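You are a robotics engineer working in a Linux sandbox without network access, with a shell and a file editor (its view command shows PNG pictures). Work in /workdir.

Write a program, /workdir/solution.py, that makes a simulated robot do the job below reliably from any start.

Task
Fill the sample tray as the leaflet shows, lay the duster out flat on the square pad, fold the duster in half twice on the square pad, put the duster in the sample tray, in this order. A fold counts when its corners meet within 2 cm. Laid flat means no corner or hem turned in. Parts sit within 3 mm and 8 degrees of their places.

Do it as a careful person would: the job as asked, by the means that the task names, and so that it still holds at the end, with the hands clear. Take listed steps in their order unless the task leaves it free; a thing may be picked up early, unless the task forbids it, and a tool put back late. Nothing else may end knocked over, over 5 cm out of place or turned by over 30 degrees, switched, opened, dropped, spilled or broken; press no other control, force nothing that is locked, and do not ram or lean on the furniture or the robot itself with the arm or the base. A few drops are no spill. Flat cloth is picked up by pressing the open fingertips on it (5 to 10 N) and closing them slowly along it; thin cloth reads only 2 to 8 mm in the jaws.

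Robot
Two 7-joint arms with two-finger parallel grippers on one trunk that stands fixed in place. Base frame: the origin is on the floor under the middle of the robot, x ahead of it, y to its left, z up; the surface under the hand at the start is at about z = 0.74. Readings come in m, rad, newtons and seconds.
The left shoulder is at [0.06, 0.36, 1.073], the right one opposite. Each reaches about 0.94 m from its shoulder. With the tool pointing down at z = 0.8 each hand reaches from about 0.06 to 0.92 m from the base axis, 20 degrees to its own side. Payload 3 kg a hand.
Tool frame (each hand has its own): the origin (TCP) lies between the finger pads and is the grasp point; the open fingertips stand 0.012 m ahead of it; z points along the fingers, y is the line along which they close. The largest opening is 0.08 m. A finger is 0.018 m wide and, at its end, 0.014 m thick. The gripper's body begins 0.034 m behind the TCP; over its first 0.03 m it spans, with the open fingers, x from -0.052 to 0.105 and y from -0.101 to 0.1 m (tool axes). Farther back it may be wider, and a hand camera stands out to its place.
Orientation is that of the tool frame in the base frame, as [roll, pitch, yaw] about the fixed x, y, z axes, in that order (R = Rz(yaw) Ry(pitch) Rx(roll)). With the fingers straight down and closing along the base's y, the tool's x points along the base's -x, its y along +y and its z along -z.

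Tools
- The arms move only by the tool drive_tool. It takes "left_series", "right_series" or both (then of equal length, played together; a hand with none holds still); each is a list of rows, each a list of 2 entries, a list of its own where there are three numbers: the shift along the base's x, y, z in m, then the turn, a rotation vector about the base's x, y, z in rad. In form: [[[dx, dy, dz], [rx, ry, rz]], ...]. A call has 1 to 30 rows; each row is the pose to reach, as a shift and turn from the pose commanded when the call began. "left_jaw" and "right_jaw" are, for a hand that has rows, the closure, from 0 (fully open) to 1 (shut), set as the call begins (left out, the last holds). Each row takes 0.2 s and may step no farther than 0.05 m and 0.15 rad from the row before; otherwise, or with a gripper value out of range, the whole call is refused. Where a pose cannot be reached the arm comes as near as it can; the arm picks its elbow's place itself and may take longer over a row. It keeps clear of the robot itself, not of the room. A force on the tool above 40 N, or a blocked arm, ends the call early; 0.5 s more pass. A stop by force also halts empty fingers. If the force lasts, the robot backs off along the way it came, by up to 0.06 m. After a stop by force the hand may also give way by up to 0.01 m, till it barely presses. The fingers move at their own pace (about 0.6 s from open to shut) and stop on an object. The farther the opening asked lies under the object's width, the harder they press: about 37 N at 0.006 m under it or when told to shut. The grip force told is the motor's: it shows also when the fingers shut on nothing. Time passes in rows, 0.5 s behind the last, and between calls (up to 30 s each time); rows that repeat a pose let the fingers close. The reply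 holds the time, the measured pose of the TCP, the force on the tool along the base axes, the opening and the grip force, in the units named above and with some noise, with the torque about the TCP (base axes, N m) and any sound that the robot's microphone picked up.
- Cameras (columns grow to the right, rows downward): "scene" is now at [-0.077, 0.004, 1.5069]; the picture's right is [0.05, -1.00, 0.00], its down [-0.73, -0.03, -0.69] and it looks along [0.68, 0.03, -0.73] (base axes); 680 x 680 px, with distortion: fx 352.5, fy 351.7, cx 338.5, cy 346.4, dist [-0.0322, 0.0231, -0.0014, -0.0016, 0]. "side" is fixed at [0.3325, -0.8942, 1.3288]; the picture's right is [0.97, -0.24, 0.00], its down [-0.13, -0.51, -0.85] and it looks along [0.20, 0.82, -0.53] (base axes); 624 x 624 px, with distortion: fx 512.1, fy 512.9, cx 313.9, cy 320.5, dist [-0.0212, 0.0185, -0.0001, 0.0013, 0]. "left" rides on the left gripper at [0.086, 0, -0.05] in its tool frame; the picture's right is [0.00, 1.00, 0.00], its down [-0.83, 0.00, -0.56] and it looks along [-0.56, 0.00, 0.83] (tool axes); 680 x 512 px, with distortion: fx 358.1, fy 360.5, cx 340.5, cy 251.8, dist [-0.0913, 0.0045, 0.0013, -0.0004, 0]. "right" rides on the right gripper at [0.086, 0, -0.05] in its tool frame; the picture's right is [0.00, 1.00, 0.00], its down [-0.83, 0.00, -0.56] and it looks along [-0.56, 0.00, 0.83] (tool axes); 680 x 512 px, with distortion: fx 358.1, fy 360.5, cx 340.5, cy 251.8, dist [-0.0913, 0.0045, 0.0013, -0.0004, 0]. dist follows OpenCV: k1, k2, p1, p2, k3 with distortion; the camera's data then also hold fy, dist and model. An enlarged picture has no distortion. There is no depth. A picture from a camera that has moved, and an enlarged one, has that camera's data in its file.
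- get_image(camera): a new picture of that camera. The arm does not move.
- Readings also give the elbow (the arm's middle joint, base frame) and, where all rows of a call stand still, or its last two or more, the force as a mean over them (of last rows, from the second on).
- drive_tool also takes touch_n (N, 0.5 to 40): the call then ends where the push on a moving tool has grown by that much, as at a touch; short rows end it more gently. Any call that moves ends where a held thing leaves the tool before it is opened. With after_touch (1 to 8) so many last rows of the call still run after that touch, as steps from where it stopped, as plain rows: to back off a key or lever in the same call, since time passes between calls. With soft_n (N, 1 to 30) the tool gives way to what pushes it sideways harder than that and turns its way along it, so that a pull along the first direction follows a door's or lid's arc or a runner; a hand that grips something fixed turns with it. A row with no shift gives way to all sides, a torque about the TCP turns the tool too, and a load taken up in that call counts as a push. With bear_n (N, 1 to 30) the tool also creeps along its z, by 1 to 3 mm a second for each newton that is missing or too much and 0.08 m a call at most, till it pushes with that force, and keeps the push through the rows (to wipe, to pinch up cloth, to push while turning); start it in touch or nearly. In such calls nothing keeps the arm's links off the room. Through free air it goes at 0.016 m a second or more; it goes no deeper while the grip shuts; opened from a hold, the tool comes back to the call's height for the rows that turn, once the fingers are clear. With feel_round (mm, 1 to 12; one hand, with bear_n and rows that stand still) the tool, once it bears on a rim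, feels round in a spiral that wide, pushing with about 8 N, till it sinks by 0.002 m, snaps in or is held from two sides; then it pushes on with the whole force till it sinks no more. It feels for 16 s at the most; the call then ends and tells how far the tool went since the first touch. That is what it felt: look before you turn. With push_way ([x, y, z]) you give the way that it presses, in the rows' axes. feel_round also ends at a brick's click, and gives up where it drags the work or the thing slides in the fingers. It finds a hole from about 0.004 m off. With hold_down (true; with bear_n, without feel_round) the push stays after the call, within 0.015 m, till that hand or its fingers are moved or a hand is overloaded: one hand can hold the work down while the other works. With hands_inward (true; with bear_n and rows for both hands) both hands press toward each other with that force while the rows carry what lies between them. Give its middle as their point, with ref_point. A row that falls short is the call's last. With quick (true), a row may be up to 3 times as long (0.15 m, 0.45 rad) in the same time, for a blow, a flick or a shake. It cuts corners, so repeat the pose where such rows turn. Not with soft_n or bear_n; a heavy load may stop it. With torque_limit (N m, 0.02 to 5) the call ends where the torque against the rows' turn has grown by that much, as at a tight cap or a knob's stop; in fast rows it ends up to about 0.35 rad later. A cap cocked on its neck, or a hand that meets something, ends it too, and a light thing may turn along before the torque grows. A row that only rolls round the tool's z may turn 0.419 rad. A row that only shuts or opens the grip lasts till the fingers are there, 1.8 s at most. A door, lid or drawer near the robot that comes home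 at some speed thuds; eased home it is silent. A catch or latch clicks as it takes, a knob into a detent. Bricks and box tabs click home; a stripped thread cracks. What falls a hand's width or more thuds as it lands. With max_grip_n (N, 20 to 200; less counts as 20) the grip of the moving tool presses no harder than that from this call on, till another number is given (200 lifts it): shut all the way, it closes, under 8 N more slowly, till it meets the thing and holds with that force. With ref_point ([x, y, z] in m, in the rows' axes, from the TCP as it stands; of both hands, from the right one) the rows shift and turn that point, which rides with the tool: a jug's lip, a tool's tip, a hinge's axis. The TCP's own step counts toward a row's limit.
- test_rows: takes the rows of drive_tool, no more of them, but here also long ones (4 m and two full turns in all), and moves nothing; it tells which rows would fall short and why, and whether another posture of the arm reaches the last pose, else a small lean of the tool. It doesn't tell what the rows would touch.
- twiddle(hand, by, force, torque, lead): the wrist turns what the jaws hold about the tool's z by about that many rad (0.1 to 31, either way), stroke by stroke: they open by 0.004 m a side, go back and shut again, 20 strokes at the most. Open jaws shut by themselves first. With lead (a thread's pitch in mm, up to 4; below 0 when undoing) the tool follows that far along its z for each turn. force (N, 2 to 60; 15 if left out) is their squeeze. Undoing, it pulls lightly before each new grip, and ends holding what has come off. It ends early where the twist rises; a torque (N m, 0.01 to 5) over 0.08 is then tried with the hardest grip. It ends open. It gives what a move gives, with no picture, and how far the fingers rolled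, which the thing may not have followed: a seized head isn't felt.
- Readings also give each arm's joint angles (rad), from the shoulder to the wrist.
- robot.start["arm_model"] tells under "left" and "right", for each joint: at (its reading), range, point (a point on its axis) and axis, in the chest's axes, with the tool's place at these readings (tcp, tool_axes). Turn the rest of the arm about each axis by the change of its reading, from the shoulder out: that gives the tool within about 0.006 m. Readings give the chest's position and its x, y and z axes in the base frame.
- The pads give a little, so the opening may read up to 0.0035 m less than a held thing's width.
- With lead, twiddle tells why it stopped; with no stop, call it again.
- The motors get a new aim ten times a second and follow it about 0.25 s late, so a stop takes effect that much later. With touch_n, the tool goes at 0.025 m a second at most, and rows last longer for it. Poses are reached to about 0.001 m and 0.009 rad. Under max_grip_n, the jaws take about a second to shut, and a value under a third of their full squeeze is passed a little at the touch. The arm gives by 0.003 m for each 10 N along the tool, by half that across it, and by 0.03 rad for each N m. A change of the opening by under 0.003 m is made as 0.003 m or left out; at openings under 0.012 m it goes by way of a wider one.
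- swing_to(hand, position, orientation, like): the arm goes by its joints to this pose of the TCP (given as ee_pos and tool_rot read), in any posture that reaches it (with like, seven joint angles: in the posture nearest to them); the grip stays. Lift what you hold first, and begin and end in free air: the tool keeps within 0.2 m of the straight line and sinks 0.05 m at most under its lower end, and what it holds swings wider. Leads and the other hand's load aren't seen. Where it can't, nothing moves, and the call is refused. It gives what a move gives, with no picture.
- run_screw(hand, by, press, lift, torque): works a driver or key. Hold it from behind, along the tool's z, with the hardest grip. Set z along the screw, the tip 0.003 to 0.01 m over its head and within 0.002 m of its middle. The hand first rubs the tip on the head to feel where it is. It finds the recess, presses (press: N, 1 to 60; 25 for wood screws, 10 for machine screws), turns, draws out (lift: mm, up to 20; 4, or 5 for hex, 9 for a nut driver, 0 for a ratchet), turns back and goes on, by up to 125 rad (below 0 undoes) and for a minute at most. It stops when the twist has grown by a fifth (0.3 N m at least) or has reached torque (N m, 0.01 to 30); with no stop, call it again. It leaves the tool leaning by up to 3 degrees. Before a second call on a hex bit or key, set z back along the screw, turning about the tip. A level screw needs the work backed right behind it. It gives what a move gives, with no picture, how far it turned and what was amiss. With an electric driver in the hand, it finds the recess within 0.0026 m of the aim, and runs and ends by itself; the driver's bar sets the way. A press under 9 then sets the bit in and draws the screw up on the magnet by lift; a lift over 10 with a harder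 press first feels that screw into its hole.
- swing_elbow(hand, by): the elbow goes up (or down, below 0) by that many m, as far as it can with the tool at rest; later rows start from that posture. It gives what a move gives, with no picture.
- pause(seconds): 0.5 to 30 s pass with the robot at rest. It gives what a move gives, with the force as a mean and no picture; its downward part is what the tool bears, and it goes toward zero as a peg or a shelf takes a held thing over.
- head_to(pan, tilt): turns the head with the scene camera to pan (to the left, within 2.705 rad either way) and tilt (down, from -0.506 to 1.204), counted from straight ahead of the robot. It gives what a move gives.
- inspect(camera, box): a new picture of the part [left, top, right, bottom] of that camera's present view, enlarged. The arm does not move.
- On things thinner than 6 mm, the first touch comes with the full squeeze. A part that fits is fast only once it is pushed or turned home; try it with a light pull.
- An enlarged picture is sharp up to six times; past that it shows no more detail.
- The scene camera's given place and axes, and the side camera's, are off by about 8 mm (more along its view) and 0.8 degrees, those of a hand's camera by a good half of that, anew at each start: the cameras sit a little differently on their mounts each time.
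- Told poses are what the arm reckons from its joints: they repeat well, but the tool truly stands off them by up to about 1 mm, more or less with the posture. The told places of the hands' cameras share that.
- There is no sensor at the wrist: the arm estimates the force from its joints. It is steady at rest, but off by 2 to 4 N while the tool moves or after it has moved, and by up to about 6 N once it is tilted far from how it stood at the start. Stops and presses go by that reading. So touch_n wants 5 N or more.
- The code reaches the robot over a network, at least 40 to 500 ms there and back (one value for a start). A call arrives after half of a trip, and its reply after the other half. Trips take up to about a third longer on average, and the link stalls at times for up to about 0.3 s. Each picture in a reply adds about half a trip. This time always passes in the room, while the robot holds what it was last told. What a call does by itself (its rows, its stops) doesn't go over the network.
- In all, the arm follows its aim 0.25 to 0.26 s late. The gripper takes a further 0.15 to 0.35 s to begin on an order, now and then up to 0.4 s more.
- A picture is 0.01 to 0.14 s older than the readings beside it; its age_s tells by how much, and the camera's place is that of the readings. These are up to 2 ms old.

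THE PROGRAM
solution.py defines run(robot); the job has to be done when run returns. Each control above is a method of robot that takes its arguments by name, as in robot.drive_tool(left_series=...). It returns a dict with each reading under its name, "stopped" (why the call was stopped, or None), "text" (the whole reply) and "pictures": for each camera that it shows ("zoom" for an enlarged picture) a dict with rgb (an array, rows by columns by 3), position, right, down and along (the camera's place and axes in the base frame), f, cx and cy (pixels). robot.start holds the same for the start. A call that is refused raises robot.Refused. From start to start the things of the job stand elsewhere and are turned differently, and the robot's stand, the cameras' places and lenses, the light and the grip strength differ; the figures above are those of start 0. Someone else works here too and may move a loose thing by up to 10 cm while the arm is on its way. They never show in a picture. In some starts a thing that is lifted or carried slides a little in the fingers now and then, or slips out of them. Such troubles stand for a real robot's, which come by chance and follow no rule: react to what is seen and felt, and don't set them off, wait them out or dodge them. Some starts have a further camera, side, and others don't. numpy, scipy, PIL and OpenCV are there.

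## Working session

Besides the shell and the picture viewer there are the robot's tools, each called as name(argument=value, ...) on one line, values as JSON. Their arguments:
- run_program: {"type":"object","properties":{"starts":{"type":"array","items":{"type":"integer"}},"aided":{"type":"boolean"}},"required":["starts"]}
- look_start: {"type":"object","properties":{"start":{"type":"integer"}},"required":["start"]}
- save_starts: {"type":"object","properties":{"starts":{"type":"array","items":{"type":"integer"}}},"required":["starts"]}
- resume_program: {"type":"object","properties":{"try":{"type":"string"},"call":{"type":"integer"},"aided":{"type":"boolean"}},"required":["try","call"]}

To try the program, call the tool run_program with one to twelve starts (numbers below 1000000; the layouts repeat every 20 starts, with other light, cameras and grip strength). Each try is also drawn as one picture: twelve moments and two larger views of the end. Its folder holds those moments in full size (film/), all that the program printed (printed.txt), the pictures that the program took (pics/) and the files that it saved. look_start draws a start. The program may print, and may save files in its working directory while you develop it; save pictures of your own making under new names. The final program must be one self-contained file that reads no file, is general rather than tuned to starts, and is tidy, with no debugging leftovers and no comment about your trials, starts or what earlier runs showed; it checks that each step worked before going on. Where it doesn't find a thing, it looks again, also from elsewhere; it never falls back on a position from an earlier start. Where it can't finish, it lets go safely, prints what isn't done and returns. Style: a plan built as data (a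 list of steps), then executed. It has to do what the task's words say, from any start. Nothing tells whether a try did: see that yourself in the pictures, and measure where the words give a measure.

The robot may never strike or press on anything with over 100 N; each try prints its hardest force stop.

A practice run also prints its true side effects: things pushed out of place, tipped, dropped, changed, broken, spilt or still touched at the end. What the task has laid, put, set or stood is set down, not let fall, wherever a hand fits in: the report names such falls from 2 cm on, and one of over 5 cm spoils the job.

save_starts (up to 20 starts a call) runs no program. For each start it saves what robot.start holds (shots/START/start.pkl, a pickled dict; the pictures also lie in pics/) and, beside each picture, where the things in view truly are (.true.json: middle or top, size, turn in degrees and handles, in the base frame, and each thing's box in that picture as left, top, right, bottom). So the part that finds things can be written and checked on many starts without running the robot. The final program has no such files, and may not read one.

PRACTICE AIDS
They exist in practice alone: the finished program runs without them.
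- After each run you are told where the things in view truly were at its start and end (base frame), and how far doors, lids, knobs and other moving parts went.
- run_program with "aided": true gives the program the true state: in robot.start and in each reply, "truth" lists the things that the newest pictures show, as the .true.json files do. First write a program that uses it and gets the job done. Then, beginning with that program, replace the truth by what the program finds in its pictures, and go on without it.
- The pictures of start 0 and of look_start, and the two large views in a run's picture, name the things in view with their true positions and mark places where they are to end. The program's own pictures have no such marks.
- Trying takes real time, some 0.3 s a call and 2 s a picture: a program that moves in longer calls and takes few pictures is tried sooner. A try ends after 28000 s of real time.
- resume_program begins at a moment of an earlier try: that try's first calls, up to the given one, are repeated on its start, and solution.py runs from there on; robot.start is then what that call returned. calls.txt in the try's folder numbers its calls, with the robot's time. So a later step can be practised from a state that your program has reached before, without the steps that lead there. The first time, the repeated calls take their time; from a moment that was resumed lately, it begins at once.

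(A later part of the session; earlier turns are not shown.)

```bash
cd /workdir; cat src/f_shape.py; cat src/a_base.py
```

```text
# ---------------------------------------------------------------- seeing the duster

DUSTER_SIDE = 0.267
DUSTER_HUE = 54
CLOTH_Z = TABLE_Z + 0.004
FINGERS_ROW, FINGERS_GAP = 0.70, (0.30, 0.68)
Corner = namedtuple("Corner", "place inward clean index")


def clear_of_fingers(view, points, margin=6):
    """Which points a hand's camera shows beside its own open fingers."""
    column, row = np.moveaxis(view.project(points) / view.size, -1, 0)
    return view.shows(points, margin) & ((row < FINGERS_ROW) | ((column > FINGERS_GAP[0]) & (column < FINGERS_GAP[1])))


def rim_of(mask):
    """The cells round a patch, anticlockwise."""
    contour = max(cv2.findContours(np.uint8(mask), cv2.RETR_EXTERNAL, cv2.CHAIN_APPROX_NONE)[0], key=len)
    cells = contour[:, 0, ::-1].astype(float)
    return cells if cv2.contourArea(np.float32(cells), oriented=True) > 0 else cells[::-1]


class Shape:
    """The duster's outline seen from above: points anticlockwise, a step apart.

    The tips are in the order near right, far right, far left, near left; the sides right, far, left, near.
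    """

    STEP = 0.002

    def __init__(self, view, mask, grid):
        self.view, self.mask, self.grid = view, mask, grid
        self.spread = float(mask.sum()) * (grid.cell / DUSTER_SIDE) ** 2
        self.middle = grid.place(np.argwhere(mask).mean(0))
        points = grid.place(ndimage.gaussian_filter1d(rim_of(mask), 1.5, axis=0, mode="wrap"))
        points = np.vstack([points, points[:1]])
        run = np.r_[0, np.cumsum(np.linalg.norm(np.diff(points, axis=0), axis=1))]
        even = np.arange(0, run[-1], self.STEP)
        self.points = np.column_stack([np.interp(even, run, points[:, i]) for i in range(2)])
        self.corners = self._corners()
        self.frame, self.half = self._rectangle()
        self.tips = [self._tip(placed(way, (0, 0, self.frame[2]))) for way in SQUARE]
        self.sides = np.array([distance(self.tips[i].place, self.tips[(i + 1) % 4].place) for i in range(4)])
        self.notch = max(-self.depth(point) for point in outline(np.array([tip.place for tip in self.tips]), 20)[0])

    def _rectangle(self):
        """The frame and the half sizes of the smallest rectangle round the outline."""
        middle, _, degrees = cv2.minAreaRect(np.float32(self.points))
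        frame = np.array([*middle, nearest_angle(np.radians(degrees), 0, np.pi / 2)])
        return frame, np.abs(within(frame, self.points)).max(0)

    def _tip(self, way):
        """The corner that lies farthest out in a direction."""
        index = int(np.argmax(self.points @ way))
        near = [corner for corner in self.corners if distance(corner.place, self.points[index]) < 0.008]
        return near[0] if near else Corner(self.points[index], -unit(way), 0.0, index)

    def depth(self, place):
        """How far a place lies inside the outline."""
        return cv2.pointPolygonTest(np.float32(self.points * 1000), (place[0] * 1000, place[1] * 1000), True) / 1000

    def edge_at(self, place, inward):
        """Where a line through a place enters the outline."""
        aside = np.abs((self.points - place) @ normal(inward))
        near = self.points[aside < 0.009]
        depth = (near - place) @ inward
        return place + inward * np.median(depth[depth < depth.min() + 0.02]) if len(near) else place

    def stretch(self, index, first, last):
        """The outline's points from first to last m on from an index (back, if below 0)."""
        steps = np.arange(round(abs(first) / self.STEP), round(abs(last) / self.STEP) + 1) * int(np.sign(last))
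        return self.points[(index + steps) % len(self.points)]

    def inward(self, index):
        return normal(unit(self.stretch(index, 0, 0.012)[-1] - self.stretch(index, 0, -0.012)[-1]))

    def _corners(self):
        """The outline's tips; clean is 1 for a sharp right angle between straight sides."""
        ahead, behind = ((np.roll(self.points, k, 0) - self.points) @ [1, 1j] for k in (-12, 12))
        angle = np.angle(behind / ahead) % (2 * np.pi)
        corners = []
        for index in np.flatnonzero((angle < 2.3) & (angle == ndimage.minimum_filter1d(angle, 21, mode="wrap"))):
            sides = [self.stretch(index, 0.008, way * 0.045) for way in (1, -1)]
            lines = [(side.mean(0), unit(side[len(side) // 2:].mean(0) - side[:len(side) // 2].mean(0)))
                     for side in sides]
            wobble = max(np.std(side @ normal(line[1])) for side, line in zip(sides, lines))
            blunt = distance(crossing(*lines), self.points[index])
            askew = np.arcsin(np.clip(lines[0][1] @ lines[1][1], -1, 1))
            clean = np.exp(-(askew / 0.35) ** 2 - (blunt / 0.008) ** 2 - (wobble / 0.0025) ** 2)
            place = crossing(*lines) if blunt < 0.006 else self.points[index]
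            corners.append(Corner(place, unit(lines[0][1] + lines[1][1]), float(clean), int(index)))
        return corners

    def straight_from(self, corner, way, slack=0.012):
        """The far end of the straight stretch of outline that leaves a corner."""
        side = self.stretch(corner.index, 0, way * 1.1 * DUSTER_SIDE) - corner.place
        reach = np.linalg.norm(side, axis=1)
        first = heading(bearing(corner.inward) - way * np.pi / 4)
        good = [i for i in range(10, len(side)) if reach[i] < DUSTER_SIDE + 0.01 and unit(side[i]) @ first > 0.9
                and np.abs(side[:i] @ normal(unit(side[i]))).max() < slack]
        return corner.place + side[max(good, key=lambda i: reach[i], default=10)]


def duster_shape(view, near, half=0.36, z=CLOTH_Z, cell=0.001):
    grid = Grid(near, half, cell)
    mask = colour_patch(view, grid, z, DUSTER_HUE)
    return Shape(view, mask, grid) if mask.sum() * cell ** 2 > 0.0012 else None


def spot_duster(job):
    """Where the duster lies, roughly, by the head's camera."""
    park(job, *HANDS)
    for pan in (0.0, 0.45, -0.45):
        job.body.call("head_to", pan=pan, tilt=0.87)
        shape = duster_shape(job.body.view("scene"), WORK_MIDDLE + [0, 0.2], WORK_HALF, cell=0.003)
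        if shape and shape.spread > 0.08:
            return shape.middle
    raise Trouble("the duster is not in sight")


def clings(job, hand):
    """Whether the duster hangs on a fingertip of the open, raised hand."""
    view, pose = job.body.view(hand), job.body.pose(hand)
    round_tip = Grid((0.0, 0.045), 0.014, 0.002).points(FINGERTIP + 0.003)
    tips = (pose.position + (round_tip * [1, side, 1]) @ pose.rotation.as_matrix().T for side in (1, -1))
    share = max(has_hue(view, points, DUSTER_HUE).mean() for points in tips)
    if share > 0.03: print('  NOTE clings', hand, share)
    return share > 0.25


def clear_hands(job):
    """Raise the hands from the duster, and shake it off low over the table if it clings to a finger."""
    body = job.body
    hands = [hand for hand in HANDS if body.pose(hand).position[2] < TABLE_Z + 0.12]
    rise(job, hands, TABLE_Z + 0.07)
    for _ in range(3):
        if not hands:
            return
        raised = {hand: Pose(at_height(body.pose(hand).position, TABLE_Z + 0.28), body.pose(hand).yaw) for hand in hands}
        body.drive({hand: [pose] for hand, pose in raised.items()}, opening=MAX_OPENING)
        hands = [hand for hand in hands if clings(job, hand)]
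        for hand in hands:
            body.move(hand, raised[hand].level(TABLE_Z + 0.17))
            body.call("drive_tool", quick=True,
                      **{hand + "_series": [[[0, 0, dip], [0, 0, 0]] for dip in (-0.07, 0) * 3 + (0,)]})


def overhead_poses(job, near, turn):
    """The camera that can look down on a place, and the poses of both hands for that."""
    yaw = -np.pi / 2 + turn
    left = looking_pose(at_height(near + heading(yaw) * 0.07, TABLE_Z), 0.45, yaw, 0.15)
    if arm_span("left", left) < 0.72:
        aside = Pose([max(job.pad[0] - 0.08, 0.42), min(job.pad[1], near[1]) - 0.42, 0.95], np.pi / 2)
        return "left", {"left": [left], "right": [aside]}
    park(job, "left")
    return "right", {"right": [looking_pose(at_height(near, TABLE_Z), 0.42, turn, 0.2)]}


def look_at_duster(job, near):
    """The duster's whole outline, seen from above."""
    clear_hands(job)
    for attempt in range(5):
        camera, routes = overhead_poses(job, near, 0.5 * (attempt % 2))
        if job.body.drive(routes, opening=MAX_OPENING):
            view = job.body.view(camera)
            shape = duster_shape(view, near)
            if shape and shape.spread > 0.08:
                if clear_of_fingers(view, at_height(shape.points, CLOTH_Z)).all():
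                    job.duster = shape
                    job.body.robot.seen(shape)
                    unwind(job, 0.4)
                    return shape
                near = shape.frame[:2]
                continue
        near = spot_duster(job)
    raise Trouble("the duster cannot be seen whole")


def layer_edges(shade, cloth):
    """Where thin dark lines stand out from the weave, as the edges of stacked layers do."""
    offsets = np.arange(-24, 25)[:, None] + 1j * np.arange(-24, 25)
    edges = np.zeros_like(cloth)
    for angle in np.linspace(0, np.pi, 24, endpoint=False):
        turned = offsets * np.exp(-1j * angle)
        window = np.exp(-(turned.real / 8) ** 2 / 2 - turned.imag ** 2 / 2)
        kernel = window * (turned.imag ** 2 - np.average(turned.imag ** 2, weights=window))
        darkness = cv2.filter2D(shade, -1, np.float32(kernel))
        edges |= darkness > 7.4 * np.median(np.abs(darkness[cloth]))
    return edges


def stacked_corners(view, tip, out, z):
    """The corners that show round a tip of the folded duster, the top layer's first; out is the way the tip points."""
    grid, radius = Grid(tip - out * 0.028, 0.045, 0.00025), 0.008
    cloth = colour_patch(view, grid, z, DUSTER_HUE)
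    if cloth.mean() < 0.2:
        raise Trouble("the corners are not in sight")
    unbroken = cloth & ~layer_edges(np.log(view.sample(grid.points(z)).sum(-1) + 10), cloth)
    top = grid.place(np.argwhere(largest_patch(ndimage.distance_transform_edt(unbroken) * grid.cell > radius)))
    if not len(top):
        raise Trouble("the corners are crumpled")
    rim = grid.place(rim_of(cloth))
    ahead, behind = ((np.roll(rim, k, 0) - rim) @ [1, 1j] for k in (-10, 10))
    turn = np.angle(-ahead * behind.conj())
    sharp = (turn > 0.75) & (turn == ndimage.maximum_filter1d(turn, 9, mode="wrap"))
    return np.array([top[np.argmax(top @ out)] + out * radius * np.sqrt(2),
                     *rim[sharp & (np.linalg.norm(rim - tip, axis=1) < 0.04)],
                     *(rim[np.argmax(rim @ heading(bearing(out) + aside))] for aside in (-0.42, 0.0, 0.42))])


def look_at_corners(job, index, z):
    """Look closely, straight down, at one of the outline's tips."""
    tip, out = job.duster.tips[index].place, unit(placed(SQUARE[index], (0, 0, job.duster.frame[2])))
    poses = {hand: looking_pose(at_height(tip + out * 0.025, z), 0.3,
                                bearing(tip - SHOULDER[hand][:2]) - OUTWARD[hand] * 2.2) for hand in HANDS}
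    hand, other = HANDS if in_reach("left", poses["left"]) else HANDS[::-1]
    park(job, other)
    if not job.body.move(hand, poses[hand], opening=MAX_OPENING):
        raise Trouble(f"the {hand} camera cannot get over the corners")
    view = job.body.close_up(hand, at_height(tip - out * 0.02, z), 0.06)
    print('  ZOOM', job.body.robot.n, hand, tip, out)
    return stacked_corners(view, tip, out, z)
"""Fill the sample tray, lay the duster flat, fold it twice and put it in the tray."""
from collections import Counter, namedtuple
from functools import partial
from itertools import product

import cv2
import numpy as np
from scipy import ndimage, optimize
from scipy.spatial.transform import Rotation

HANDS = ("left", "right")
SHOULDER = {"left": np.array([0.06, 0.36, 1.073]), "right": np.array([0.06, -0.36, 1.073])}
OUTWARD = {"left": 1, "right": -1}
MAX_OPENING = 0.08
FINGERTIP = 0.012
CAMERA_MOUNT = np.array([0.086, 0.0, -0.05])
CAMERA_TILT = np.arctan2(0.563, 0.8265)
FINGERS_DOWN = Rotation.from_matrix(np.diag([-1.0, 1.0, -1.0]))
UP = np.array([0.0, 0.0, 1.0])
TABLE_Z = 0.74


class Trouble(Exception):
    """A step did not work out."""


# ---------------------------------------------------------------- geometry

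def unit(v):
    v = np.asarray(v, float)
    return v / max(np.linalg.norm(v), 1e-12)


def heading(angle):
    return np.array([np.cos(angle), np.sin(angle)])


def bearing(v):
    return float(np.arctan2(v[1], v[0]))


def normal(v):
    return np.array([-v[1], v[0]])


def distance(a, b):
    return float(np.linalg.norm(np.asarray(a) - np.asarray(b)))


def nearest_angle(angle, to, period=2 * np.pi):
    return (angle - to + period / 2) % period - period / 2 + to


def at_height(xy, z):
    xy = np.asarray(xy, float)[..., :2]
    return np.concatenate([xy, np.broadcast_to(z, xy.shape[:-1])[..., None]], -1)


def placed(points, frame):
    """Points of a thing's own frame in the base frame; frame is (x, y, yaw)."""
    c, s = np.cos(frame[2]), np.sin(frame[2])
    return np.asarray(points, float) @ np.array([[c, s], [-s, c]]) + np.asarray(frame[:2])


def within(frame, points):
    """Points of the base frame in a thing's own frame."""
    return placed(np.asarray(points)[..., :2] - frame[:2], (0, 0, -frame[2]))


class Pose(namedtuple("Pose", "position yaw lean")):
    """A tool pose: yaw 0 has the camera toward the robot, lean is the way the wrist is tipped (rad)."""

    def __new__(cls, position, yaw=0.0, lean=(0.0, 0.0)):
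        return super().__new__(cls, np.array(position, float), float(yaw), np.array(lean, float))

    @property
    def rotation(self):
        tip = Rotation.from_rotvec([-self.lean[1], self.lean[0], 0.0])
        return tip * Rotation.from_euler("z", self.yaw) * FINGERS_DOWN

    def at(self, position):
        return Pose(position, self.yaw, self.lean)

    def shifted(self, shift):
        return self.at(self.position + shift)

    def level(self, z):
        return self.at(at_height(self.position, z))

    def toward(self, other, part):
        return Pose(*(a + (b - a) * part for a, b in zip(self, other)))


def easy_yaw(hand, position):
    """The yaw in the middle of the wrist's range at this place."""
    return bearing(np.asarray(position)[:2] - SHOULDER[hand][:2]) - OUTWARD[hand] * np.pi / 4


def arm_span(hand, pose):
    """How far the wrist's middle stands from the shoulder."""
    tilt = np.linalg.norm(pose.lean)
    axis = np.array([*(pose.lean * np.sinc(tilt / np.pi)), np.cos(tilt)])
    flange = pose.position + 0.207 * axis - SHOULDER[hand]
    along = flange @ axis
    return float(np.hypot(np.linalg.norm(flange - along * axis) - 0.088, along))


def in_reach(hand, pose):
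    return 0.215 < arm_span(hand, pose) < 0.704 and abs(pose.yaw - easy_yaw(hand, pose.position)) < 2.65


def eased(hand, pose, axis=None, most=0.8):
    """The pose, leaned as little as it takes to come within reach (only along axis, if given), or None."""
    way = unit(SHOULDER[hand][:2] - pose.position[:2]) if axis is None else axis
    leaned = (Pose(pose.position, pose.yaw, pose.lean + way * amount * sign)
              for amount in np.arange(0, most + 0.01, 0.02) for sign in (1, -1))
    return next((option for option in leaned if in_reach(hand, option)), None)


def in_steps(stations, step, turn):
    """Stations (each with a pose for every moving hand), with others put between them to keep the steps small."""
    rows = stations[:1]
    for goals in stations[1:]:
        legs = list(zip(rows[-1], goals))
        count = max(1, *(int(np.ceil(max(distance(a.position, b.position) / step,
                                         np.hypot(a.yaw - b.yaw, distance(a.lean, b.lean)) / turn))) for a, b in legs))
        rows += [[a.toward(b, (i + 1) / count) for a, b in legs] for i in range(count)]
    return rows


def looking_pose(target, height, yaw=0.0, slant=0.0):
    """The pose from which a hand's camera looks at target, slant rad off the vertical."""
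    pose = Pose(target, yaw, heading(yaw) * (CAMERA_TILT - slant))
    along = pose.rotation.apply([-np.sin(CAMERA_TILT), 0.0, np.cos(CAMERA_TILT)])
    return pose.shifted(-along * height - pose.rotation.apply(CAMERA_MOUNT))


# ---------------------------------------------------------------- pictures

class View:
    """A picture with its camera; error is the mount's shift and turn in the camera's own axes."""

    def __init__(self, picture, error=np.zeros(6)):
        self.picture = picture
        self.rgb = picture["rgb"]
        axes = np.column_stack([picture["right"], picture["down"], picture["along"]])
        self.position = np.asarray(picture["position"]) + axes @ error[:3]
        self.axes = axes @ Rotation.from_rotvec(error[3:]).as_matrix()
        self.focus = np.array([picture["f"], picture.get("fy", picture["f"])])
        self.middle = np.array([picture["cx"], picture["cy"]])
        self.dist = np.asarray(picture.get("dist", np.zeros(5)), float)
        self.size = np.array(self.rgb.shape[1::-1])

    def _distort(self, q):
        k1, k2, p1, p2, k3 = self.dist
        x, y = q[..., 0], q[..., 1]
        r2 = np.minimum(x * x + y * y, 3.0)
        gain = 1 + r2 * (k1 + r2 * (k2 + r2 * k3))
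        return np.stack([x * gain + 2 * p1 * x * y + p2 * (r2 + 2 * x * x),
                         y * gain + 2 * p2 * x * y + p1 * (r2 + 2 * y * y)], -1)

    def project(self, points):
        local = (np.asarray(points, float) - self.position) @ self.axes
        return self._distort(local[..., :2] / np.maximum(local[..., 2:], 1e-4)) * self.focus + self.middle

    def on_plane(self, pixels, z):
        seen = (np.asarray(pixels, float) - self.middle) / self.focus
        q = seen.copy()
        for _ in range(12):
            q += seen - self._distort(q)
        rays = at_height(q, 1.0) @ self.axes.T
        return self.position[:2] + rays[..., :2] * ((z - self.position[2]) / rays[..., 2:])

    def shows(self, points, margin=2):
        pixels = self.project(points)
        return np.all((pixels >= margin) & (pixels <= self.size - 1 - margin), -1)

    def sample(self, points, image=None):
        """The picture's values at a grid (rows, columns, 3) of points."""
        pixels = self.project(points).clip(-9, 4000).astype(np.float32)
        image = self.rgb.astype(np.float32) if image is None else image
        return cv2.remap(image, pixels[..., 0], pixels[..., 1], cv2.INTER_LINEAR, borderMode=cv2.BORDER_REPLICATE)


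class Grid:
    """A map of a level plane: rows run along x, columns along y."""

    def __init__(self, middle, half, cell):
        self.cell = cell
        self.origin = np.asarray(middle, float)[:2] - half
        self.shape = tuple(np.round(2 * np.broadcast_to(half, 2) / cell).astype(int) + 1)

    def points(self, z):
        return at_height(self.place(np.moveaxis(np.indices(self.shape), 0, -1)), z)

    def place(self, index):
        return self.origin + np.asarray(index) * self.cell

    def index(self, xy):
        return (np.asarray(xy)[..., :2] - self.origin) / self.cell


# ---------------------------------------------------------------- the robot

class Body:
    """The robot's controls in terms of poses, with its newest readings."""

    def __init__(self, robot):
        self.robot = robot
        self.readings = dict(robot.start)
        self.pictures = dict(robot.start["pictures"])
        self.camera_error = {camera: np.zeros(6) for camera in HANDS + ("scene",)}

    def call(self, control, **arguments):
        try:
            reply = getattr(self.robot, control)(**arguments)
        except self.robot.Refused as refusal:
            raise Trouble(f"{control} was refused: {refusal}") from refusal
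        self.readings.update(reply)
        return reply

    def pose(self, hand):
        position = self.readings[hand + "_ee_pos"]
        rotation = Rotation.from_euler("xyz", self.readings[hand + "_tool_rot"])
        wrist = -rotation.apply(UP)
        lean = unit(wrist[:2]) * np.arccos(np.clip(wrist[2], -1, 1))
        twist = Pose(position, 0.0, lean).rotation.inv() * rotation
        return Pose(position, nearest_angle(-twist.as_rotvec()[2], easy_yaw(hand, position)), lean)

    def opening(self, hand):
        return self.readings[hand + "_opening"]

    def joints(self, hand):
        return list(self.readings[hand + "_joint angles"])

    def drive(self, routes, step=0.045, opening=None, settle=0, **options):
        """Take each hand through its list of poses, leaned where the reach asks for it; tells whether it got there."""
        hands = list(routes)
        start = [self.pose(hand) for hand in hands]
        rows = [[eased(hand, pose) or pose for hand, pose in zip(hands, row)]
                for row in in_steps([start, *zip(*routes.values())], step, 0.12)[1:]]
        rows = in_steps([start] + rows + rows[-1:] * settle, 0.049, 0.128)
        for first in range(0, len(rows) - 1, 30):
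            part, arguments = rows[first + 1:first + 31], dict(options)
            for hand, origin, poses in zip(hands, rows[first], zip(*part)):
                arguments[hand + "_series"] = [[(pose.position - origin.position).tolist(),
                                                (pose.rotation * origin.rotation.inv()).as_rotvec().tolist()]
                                               for pose in poses]
                if opening is not None and first == 0:
                    arguments[hand + "_jaw"] = 1 - opening / MAX_OPENING
            stopped = self.call("drive_tool", **arguments)["stopped"]
            if stopped or any(distance(self.pose(hand).position, goal.position) > 0.012
                              for hand, goal in zip(hands, part[-1])):
                return False
        return True

    def move(self, hand, *poses, **options):
        return self.drive({hand: poses}, **options)

    def stay(self, hands, rows=1, opening=None, shift=(0.0, 0.0, 0.0), **options):
        """Stand still, after a small shift at most, while the fingers move or the tool bears down."""
        for hand in hands:
            options[hand + "_series"] = [[[float(v) for v in shift], [0.0] * 3]] * rows
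            if opening is not None:
                options[hand + "_jaw"] = 1 - opening / MAX_OPENING
        return self.call("drive_tool", **options)

    def view(self, camera):
        self.pictures[camera] = self.call("get_image", camera=camera)["pictures"][camera]
        return View(self.pictures[camera], self.camera_error[camera])

    def camera(self, camera):
        """The camera as it stands now, with its last picture."""
        picture = dict(self.pictures[camera])
        if camera in HANDS:
            pose = self.pose(camera)
            sine, cosine = np.sin(CAMERA_TILT), np.cos(CAMERA_TILT)
            right, down, along = pose.rotation.apply([[0, 1, 0], [-cosine, 0, -sine], [-sine, 0, cosine]])
            picture.update(position=pose.position + pose.rotation.apply(CAMERA_MOUNT),
                           right=right, down=down, along=along)
        return View(picture, self.camera_error[camera])

    def close_up(self, camera, point, radius):
        """An enlarged picture of what lies within radius of point."""
        now = self.camera(camera)
        zoom = np.clip(now.size[1] * distance(point, now.position) / (2 * radius * now.focus[0]), 1.05, 5.9)
        half = now.size / zoom / 2
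        middle = np.clip(now.project(point), half, now.size - half)
        box = [int(v) for v in np.concatenate([middle - half, middle + half])]
        return View(self.call("inspect", camera=camera, box=box)["pictures"]["zoom"], self.camera_error[camera])
```

```bash
cd /workdir; cat src/e_parts.py
```

```text
# ---------------------------------------------------------------- seeing the parts

# The black reflector's rim is as grey as the table, so its edge shows this much farther in.
BLACK_RIM = 0.0015

# A lens's stem and head, as circles (radius, height over the head's middle); fallen, it rests on the edges of both.
LENS_SOLIDS = (((0.0085, -0.0133), (0.0085, -0.0045)), ((0.0131, -0.0043), (0.0131, 0.0043), (0.006, 0.0068)))
LENS_HEAD_HEIGHT, LENS_FALLEN_TILT = 0.014, 1.12

# Where the right camera looks for parts: a spot in the tray's frame, from what height and slant, and on which floor.
SEARCH = (
    ((-0.09, -0.28), 0.30, 0.2, TABLE_Z), ((0.12, -0.29), 0.30, 0.3, TABLE_Z), ((0.24, -0.12), 0.33, 0.4, TABLE_Z),
    ((0.28, -0.36), 0.33, 0.5, TABLE_Z), ((-0.1, -0.45), 0.35, 0.2, TABLE_Z), ((0.0, -0.22), 0.25, 0.4, TABLE_Z),
    ((0.2, -0.18), 0.25, 0.4, TABLE_Z), ((-0.1, 0.0), 0.35, 0.2, TABLE_Z), ((0.1, 0.2), 0.35, 0.3, TABLE_Z),
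    ((-0.05, 0.0), 0.25, 0.2, TRAY_PLATE_Z), ((0.0, 0.0), 0.25, 0.2, TRAY_FLOOR_Z))


def colour_at(view, place, z, radii):
    """Colour samples on circles round a place."""
    spokes = heading(np.linspace(0, 2 * np.pi, 24, endpoint=False)).T
    return lab(view.sample(at_height(place + np.asarray(radii)[:, None, None] * spokes, z))).reshape(-1, 3)


def colour_name(samples, kind):
    """The colour of a part of this kind that the samples show, or None."""
    light, *tint = np.median(samples, 0)
    if np.hypot(*tint) > 20:
        off = {part.colour: abs(nearest_angle(np.degrees(bearing(tint)) - HUES[part.colour], 0, 360))
               for part in PARTS if part.kind == kind and part.colour in HUES}
        return min(off, key=off.get) if min(off.values()) < 16 else None
    if kind == LENS or np.hypot(*tint) > 15:
        return None
    if light < 24:
        return "black"
    return "silver" if np.percentile(samples[:, 0], 92) - np.percentile(samples[:, 0], 20) > 0.28 * light else "white"


def see_parts(view, middle, half, floor=TABLE_Z, cell=0.001):
    """The upright parts in a view, each with its place and votes."""
    grid, found = Grid(middle, half, cell), []
    for kind in KINDS:
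        z = floor + kind.rim
        points = grid.points(z)
        votes = circle_votes(edge_field(view.sample(points)) * view.shows(points), kind.radius / cell)
        for index in np.argwhere((votes > 0.55) & (votes == ndimage.maximum_filter(votes, 21))):
            place = grid.place(index)
            colour = colour_name(colour_at(view, place, z, kind.radius * 0.75 * np.sqrt(np.linspace(0, 1, 8))), kind)
            found += [(part, place, votes[tuple(index)]) for part in PARTS if (part.kind, part.colour) == (kind, colour)]
    return [(part, place, votes) for part, place, votes in found
            if not any(distance(place, there) < 0.02 and more > votes for _, there, more in found)]


def find_rim(view, part, near, z, reach):
    """The middle of a part's rim by its far half, which stands out against what lies behind; and its votes."""
    radius = part.kind.radius - (BLACK_RIM if part.colour == "black" else 0.0)
    return find_circle(view, near, z, radius, reach, FAR_HALF)


def see_held(view, part, tcp):
    """How far the held part seems to stand aside of the tool, and how far it has slid down in the fingers."""
    z = tcp[2] + part.kind.rim - part.kind.grip
    place, _, slide = max(((*find_rim(view, part, tcp[:2], z - slide, 0.002), slide)
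                           for slide in np.arange(-0.002, 0.0095, 0.001)), key=lambda fit: fit[1])
    sight = tcp[:2] - view.position[:2]
    beyond, aside = within((*tcp[:2], bearing(sight)), place)
    return normal(unit(sight)) * aside, slide - beyond * (view.position[2] - z + slide) / np.linalg.norm(sight)


def lens_template(view, head, lean, cell):
    """A map round the middle of a lens's head: above 0 just inside the lens's outline in a view, below 0 just outside."""
    grid, spokes = Grid(head, 0.024, cell), heading(np.linspace(0, 2 * np.pi, 24, endpoint=False)).T
    covered = np.zeros(grid.shape, np.float32)
    for solid in LENS_SOLIDS:
        points = np.concatenate([at_height(spokes * radius, z) for radius, z in solid])
        points = head + Rotation.from_rotvec([*normal(lean), 0.0]).apply(points)
        cells = grid.index(view.on_plane(view.project(points), head[2]))
        cv2.fillConvexPoly(covered, cv2.convexHull(np.int32(cells[:, ::-1].round())), 1)
    template = covered - cv2.GaussianBlur(covered, (0, 0), 2)
    return template / np.abs(template).sum()


def see_lens(view, part, near):
    """The middle of a lens's head, near a point, and the way the lens leans, which is zero if it stands."""
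    if find_circle(view, near[:2], near[2] - LENS_HEAD_HEIGHT + LENS.rim, LENS.radius, 0.012)[1] > 0.78:
        return near, np.zeros(2)
    grid = Grid(near, 0.04, 0.0004)
    patch = colour_patch(view, grid, near[2], HUES[part.colour])
    if not patch.any():
        raise Trouble("it is not where it was seen")
    colour = lab(cv2.GaussianBlur(view.sample(grid.points(near[2])), (0, 0), 0.8))
    colour -= np.median(colour[~patch], 0)
    tint = np.median(colour[patch], 0)[1:]
    tinted, gleaming = colour[..., 1:] @ tint / (tint @ tint), colour[..., 0] / 30
    seen = np.maximum(tinted, gleaming).clip(0, 1) * ndimage.binary_dilation(patch, iterations=6)
    leans = [np.zeros(2), *heading(np.radians(np.arange(0, 360, 5))).T * LENS_FALLEN_TILT]
    votes = [cv2.filter2D(seen, -1, lens_template(view, near, lean, grid.cell)) for lean in leans]
    best = np.argmax([values.max() for values in votes])
    return at_height(grid.place(peak(votes[best])), near[2]), leans[best]


def sits(job, view, part):
    """Whether the view shows a part in its hole."""
    hole = placed(part.hole, job.tray)
    if part.kind == LENS:
        return colour_name(colour_at(view, hole, TRAY_PLATE_Z, (0.0, 0.002, 0.004)), LENS) == part.colour
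    place, votes = find_circle(view, hole, TRAY_FLOOR_Z + part.kind.rim, part.kind.radius, 0.008)
    print('  SITS', part.name, (place - hole) * 1000, votes)
    return votes > 0.5 and distance(place, hole) < 0.003


def floor_at(job, place):
    """The height of what a part stands on at a place."""
    if box_gap(job.tray, TRAY_HALF, place) > 0:
        return TABLE_Z
    in_hole = min(distance(place, placed(part.hole, job.tray)) for part in PARTS) < 0.003
    return TRAY_FLOOR_Z if in_hole or box_gap(bay_frame(job), BAY_HALF, place) < 0 else TRAY_PLATE_Z


def see_loose_parts(job, view, middle, half, floor=TABLE_Z):
    """The parts that stand loose on a floor of this height, each with its place and votes."""
    return [(part, place, votes) for part, place, votes in see_parts(view, middle, half, floor)
            if part not in job.seated and floor_at(job, place) == floor
            and leaflet_gap(job, at_height(place, TABLE_Z)) > 0]


def find_parts(job, wanted=PARTS):
    """Look over the table round the tray, and last over the tray itself, till the wanted parts are found."""
    best = {}
    for count, (spot, height, slant, floor) in enumerate(SEARCH):
        if count >= 3 and all(part in best or part in job.seated for part in wanted):
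            break
        target = placed(spot, job.tray)
        if not travel(job, looking_pose(at_height(target, TABLE_Z), height, 0.0, slant), opening=MAX_OPENING):
            continue
        view = job.body.view("right")
        for part, place, votes in see_loose_parts(job, view, target, 0.3, floor):
            score = votes - distance(place, view.position[:2]) - (floor > TABLE_Z)
            if score > best.get(part, (-9,))[0] and clear_of_fingers(view, at_height(place, floor), 20):
                best[part] = score, place
    job.loose = {part: place for part, (_, place) in best.items()}


# ---------------------------------------------------------------- room for the hand

LIFT = 0.043
Option = namedtuple("Option", "merit pose")


def box_gap(frame, half, points):
    """How far points lie outside a rectangle."""
    return (np.abs(within(frame, points)) - half).max(-1)


def bay_frame(job):
    return np.array([*placed(BAY_MIDDLE, job.tray), job.tray[2]])


def leaflet_gap(job, points):
    """How far points lie off the leaflet and its stand."""
    deep, side = np.moveaxis(within(job.leaflet, points), -1, 0)
    before = ((points[..., 2] - TABLE_Z) * LEAFLET_DEPTH - deep * LEAFLET_HEIGHT) / np.hypot(LEAFLET_DEPTH, LEAFLET_HEIGHT)
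    return np.maximum(before, np.abs(side) - LEAFLET_WIDTH / 2)


def hand_points(opening):
    """Points on the fingers and on the gripper's body, in the tool's frame."""
    fingers = [(x, side * (opening / 2 + share * thick), z)
               for z, thick in ((0.012, 0.014), (0.0, 0.014), (-0.008, 0.016), (-0.02, 0.021))
               for x in (-0.009, 0.0, 0.009) for side in (-1, 1) for share in (0, 1)]
    body = product(np.linspace(-0.052, 0.035, 5), np.linspace(-0.1, 0.1, 11), (-0.034, -0.07, -0.11))
    camera = product((0.06, 0.085, 0.105), (-0.022, 0.0, 0.022), (-0.034, -0.07))
    return np.array([*fingers, *body, *camera])


def clearance(job, pose, opening, handled):
    """The least gap between the hand and the table, the tray, the leaflet and the parts it does not handle."""
    points = pose.position + pose.rotation.apply(hand_points(opening))
    z = points[:, 2]
    standing = [(place, part.kind, floor_at(job, place)) for part, place in job.loose.items() if part != handled]
    standing += [(placed(part.hole, job.tray), part.kind, TRAY_FLOOR_Z) for part in job.seated]
    gaps = [z - TABLE_Z, leaflet_gap(job, points) - 0.005,
            np.maximum(box_gap(job.tray, TRAY_HALF, points), z - TRAY_PLATE_Z + 0.004),
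            np.maximum(np.abs(box_gap(bay_frame(job), BAY_HALF - 0.007, points)) - 0.012, z - TRAY_WALL_Z)]
    gaps += [np.maximum(np.linalg.norm(points[:, :2] - place, axis=1) - kind.radius, z - floor - kind.height)
             for place, kind, floor in standing]
    return float(np.min(gaps))


def holding_poses(job, part, place, opening, most=1.0):
    """For each tilt of the hand, the roomiest pose in reach that holds a part standing at place, with its merit."""
    best, floor, steps = {}, floor_at(job, place), round(most / 0.05)
    for tilt, turn in product(np.arange(-steps, steps + 1) * 0.05, np.radians(np.arange(-180, 181, 15))):
        yaw = job.tray[2] + np.pi / 2 + turn
        pose = Pose(at_height(place, floor + part.kind.grip), yaw, heading(yaw) * tilt)
        if in_reach("right", pose) and in_reach("right", pose.shifted(UP * LIFT)):
            gap = clearance(job, pose, opening, part)
            merit = min(gap, 0.004) - 0.006 * abs(tilt) - 0.0008 * abs(turn)
            if gap > 0 and (tilt not in best or merit > best[tilt].merit):
                best[tilt] = Option(merit, pose)
    return best


def grip_opening(part):
    return 2 * part.kind.radius + 0.012


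def release_opening(part):
    return 2 * part.kind.radius + 0.007


def seating_poses(job, part):
    return holding_poses(job, part, placed(part.hole, job.tray), release_opening(part), 0.4)


def gripping_pose(job, part, place):
    """The best pose to grip a loose part in, if possible with a tilt that also suits its hole; or None."""
    grips = holding_poses(job, part, place, grip_opening(part))
    seats = seating_poses(job, part)
    merits = {tilt: grip.merit + (seats[tilt].merit if tilt in seats else -1) for tilt, grip in grips.items()}
    return grips[max(merits, key=merits.get)].pose if grips else None


def with_tilt(options, tilt):
    return next((option.pose for near, option in options.items() if abs(near - tilt) < 0.025), None)


def off_leaflet(job, pose):
    """The pose, drawn back from the leaflet far enough for the hand to turn."""
    deep, side = within(job.leaflet, pose.position)
    room = 0.17 - max(pose.position[2] - TABLE_Z, 0.06) * LEAFLET_DEPTH / LEAFLET_HEIGHT
    if deep < -room or abs(side) > LEAFLET_WIDTH / 2 + 0.17:
        return []
    return [pose.shifted(at_height(heading(job.leaflet[2]) * -(deep + room), 0.0))]


def travel(job, goal, **options):
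    """Take the right hand to a pose above the things, round the leaflet."""
    start = job.body.pose("right")
    return job.body.move("right", *off_leaflet(job, start), *off_leaflet(job, goal), goal, **options)


# ---------------------------------------------------------------- filling the tray

HOLE_DEPTH = TRAY_PLATE_Z - TRAY_FLOOR_Z
PECKS = [np.zeros(2)] + [heading(turn * np.pi / 3 + start) * radius
                         for radius, start in ((0.0012, 0.0), (0.0023, np.pi / 6)) for turn in (0, 3, 1, 4, 2, 5)]


def tilt_of(pose):
    return float(pose.lean @ heading(pose.yaw))


def holds_part(job, part):
    return abs(job.body.opening("right") - 2 * part.kind.radius) < 0.004


def place_of(job, part):
    if part not in job.loose:
        find_parts(job, [part])
    if part not in job.loose:
        raise Trouble("it is not in sight")
    return job.loose[part]


def aim_at_part(job, part):
    """Hover over a loose part; gives the pose to grip it in, as seen from there."""
    kind = part.kind
    for _ in range(5):
        pose = gripping_pose(job, part, place_of(job, part))
        if pose is None:
            raise Trouble("it is out of reach")
        above = kind.rim + LIFT + TABLE_Z - TRAY_PLATE_Z
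        rise(job, ["right"], TABLE_Z + 0.08)
        if not travel(job, pose.shifted(UP * above), opening=MAX_OPENING):
            raise Trouble("the hand cannot get over it")
        view = job.body.view("right")
        floor = floor_at(job, job.loose.pop(part))
        for seen, place, _ in see_loose_parts(job, view, pose.position, 0.13, floor):
            if seen == part or floor == TABLE_Z and seen in job.loose and distance(place, job.loose[seen]) > 0.01:
                job.loose[seen] = place
        if part in job.loose and distance(job.loose[part], pose.position[:2]) < 0.008:
            place, _ = find_rim(view, part, job.loose[part], floor + kind.rim, 0.003)
            pose = pose.at(at_height(place, pose.position[2]))
            if clearance(job, pose, grip_opening(part), part) > 0:
                return pose
    raise Trouble("it does not stay where it was seen")


def pick(job, part, pose):
    """Grip a loose part and lift it over the others; gives the hand's tilt."""
    body = job.body
    body.move("right", pose.shifted(UP * 0.045), pose.shifted(UP * 0.028), opening=grip_opening(part), step=0.012)
    del job.loose[part]
    job.handled.add(part)
    if not body.move("right", pose, touch_n=7):
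        raise Trouble("something is in the fingers' way")
    body.stay(["right"], opening=0.0)
    if not holds_part(job, part):
        release(job, part)
        raise Trouble("the fingers missed it")
    job.held = part
    body.move("right", pose.shifted(UP * LIFT), step=0.02)
    if not holds_part(job, part):
        raise Trouble("it slipped from the fingers")
    return tilt_of(pose)


def release(job, part):
    """Open the fingers a little and draw them off the part."""
    job.body.stay(["right"], opening=release_opening(part))
    job.held = None
    job.body.move("right", job.body.pose("right").shifted(UP * LIFT), step=0.02)


def set_down(job, part, tilt):
    """Stand the held part on the table, on the nearest free spot where an upright hand can take it again."""
    here = job.body.pose("right").position[:2]
    spots = Grid(placed((0.0, -0.27), job.tray), np.array([0.12, 0.09]), 0.02).points(0.0).reshape(-1, 3)[:, :2]
    for spot in sorted(spots, key=lambda spot: distance(spot, here)):
        if any(distance(spot, place) < 0.06 for place in job.loose.values()) or \
                not 0.36 < distance(spot, SHOULDER["right"][:2]) < 0.72:
            continue
        pose = with_tilt(holding_poses(job, part, spot, release_opening(part)), tilt)
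        if pose and travel(job, pose.shifted(UP * LIFT)):
            job.body.move("right", pose.shifted(UP * -0.002), touch_n=5)
            release(job, part)
            job.loose[part] = spot
            return
    raise Trouble("there is no room to set it down")


def turning_grip(job, part, head, lean):
    """The best pose to grip a fallen lens across its rim, and the hand's tilt at which the lens will stand."""
    options = []
    for side, standing in product((1, -1), np.arange(-8, 17) * 0.05):
        yaw, tilt = nearest_angle(bearing(lean * side), easy_yaw("right", head)), standing + side * 0.9
        pose = Pose(head, yaw, heading(yaw) * tilt)
        pose = pose.shifted(pose.rotation.apply(UP * -0.007))
        gap = clearance(job, pose, grip_opening(part), part)
        if gap > 0 and in_reach("right", pose) and in_reach("right", pose.shifted(UP * LIFT)):
            options.append((min(gap, 0.004) - 0.003 * abs(tilt), pose, standing))
    if not options:
        raise Trouble("it lies on its side where the hand cannot turn it")
    return max(options, key=lambda option: option[0])[1:]


def stand_up(job, part):
    """Look straight down at a lens that may have fallen over, and if it has, turn it upright and set it down."""
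    for _ in range(3):
        place = place_of(job, part)
        near = at_height(place, floor_at(job, place) + LENS_HEAD_HEIGHT)
        rise(job, ["right"], TABLE_Z + 0.08)
        travel(job, looking_pose(near, 0.24, 0.0, 0.1), opening=MAX_OPENING)
        head, lean = see_lens(job.body.close_up("right", near, 0.05), part, near)
        print('  NOTE fallen', head, lean)
        if not lean.any():
            return
        pose, standing = turning_grip(job, part, head, lean)
        if not travel(job, pose.shifted(UP * (LIFT + 0.01))):
            raise Trouble("the hand cannot get over it")
        pick(job, part, pose)
        set_down(job, part, standing)
    raise Trouble("it does not stand upright")


def aim_at_hole(job, part, tilt):
    """Carry the part over its hole; gives the pose in which it will be seated, as seen from there."""
    pose = with_tilt(seating_poses(job, part), tilt)
    if pose is None or not travel(job, pose.level(TABLE_Z + part.kind.grip + LIFT)):
        raise Trouble("the hand cannot get over its hole")
    view = job.body.view("right")
    if not holds_part(job, part):
        raise Trouble("it slipped from the fingers")
    ring, votes = find_circle(view, pose.position[:2], RING_Z, part.kind.ring, 0.006)
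    aside, slide = see_held(view, part, job.body.pose("right").position)
    print('  RING', part.name, (ring - pose.position[:2]) * 1000, round(votes, 2), 'aside', aside * 1000, 'slide', round(slide * 1000, 1))
    if votes < 0.5:
        raise Trouble("its ring is not in sight")
    return pose.at(at_height(ring - aside, pose.position[2] + max(slide, 0.0)))


def insert(job, part, pose):
    """Lower the part into its hole; if it lands on the hole's edge, lift it and try again a little to the side."""
    body = job.body
    body.move("right", pose.shifted(UP * 0.025), step=0.012)
    for shift in PECKS:
        aim = pose.shifted(at_height(placed(shift, (0, 0, pose.yaw)), 0.0))
        body.move("right", aim.shifted(UP * (HOLE_DEPTH + 0.004)), step=0.012, settle=1)
        body.move("right", aim.shifted(UP * -0.003), touch_n=6, step=0.003)
        reached = body.pose("right")
        print('  DEPTH', part.name, (reached.position - pose.position) * 1000)
        if not holds_part(job, part):
            break
        if reached.position[2] < pose.position[2] + HOLE_DEPTH / 2:
            return
        body.move("right", reached.shifted(UP * 0.004))
    raise Trouble("it does not go into its hole")


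def seat_part(job, part):
    """Take a part to its hole, by way of a nearer spot if the grip that reaches it does not suit the hole."""
    if part in job.seated:
        return
    if part.kind == LENS and part in job.handled:
        stand_up(job, part)
    tilt = pick(job, part, aim_at_part(job, part))
    if with_tilt(seating_poses(job, part), tilt) is None:
        set_down(job, part, tilt)
        tilt = pick(job, part, aim_at_part(job, part))
    insert(job, part, aim_at_hole(job, part, tilt))
    release(job, part)
    job.seated.add(part)
    if not sits(job, job.body.view("right"), part):
        check_parts(job)


def check_parts(job):
    """See that every part that was put in its hole sits there."""
    view = follow_tray(job)
    astray = {part for part in job.seated if not sits(job, view, part)}
    job.seated -= astray
    if astray:
        raise Trouble("not in its hole: " + ", ".join(sorted(part.name for part in astray)))


def free_hand(job):
    """After a mishap with a part: set down what is still held and take a new look at the tray."""
    rise(job, ["right"], TABLE_Z + REFLECTOR.grip + LIFT)
    if job.held and job.body.opening("right") > 0.015:
        set_down(job, job.held, tilt_of(job.body.pose("right")))
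    job.held = None
    follow_tray(job)
```

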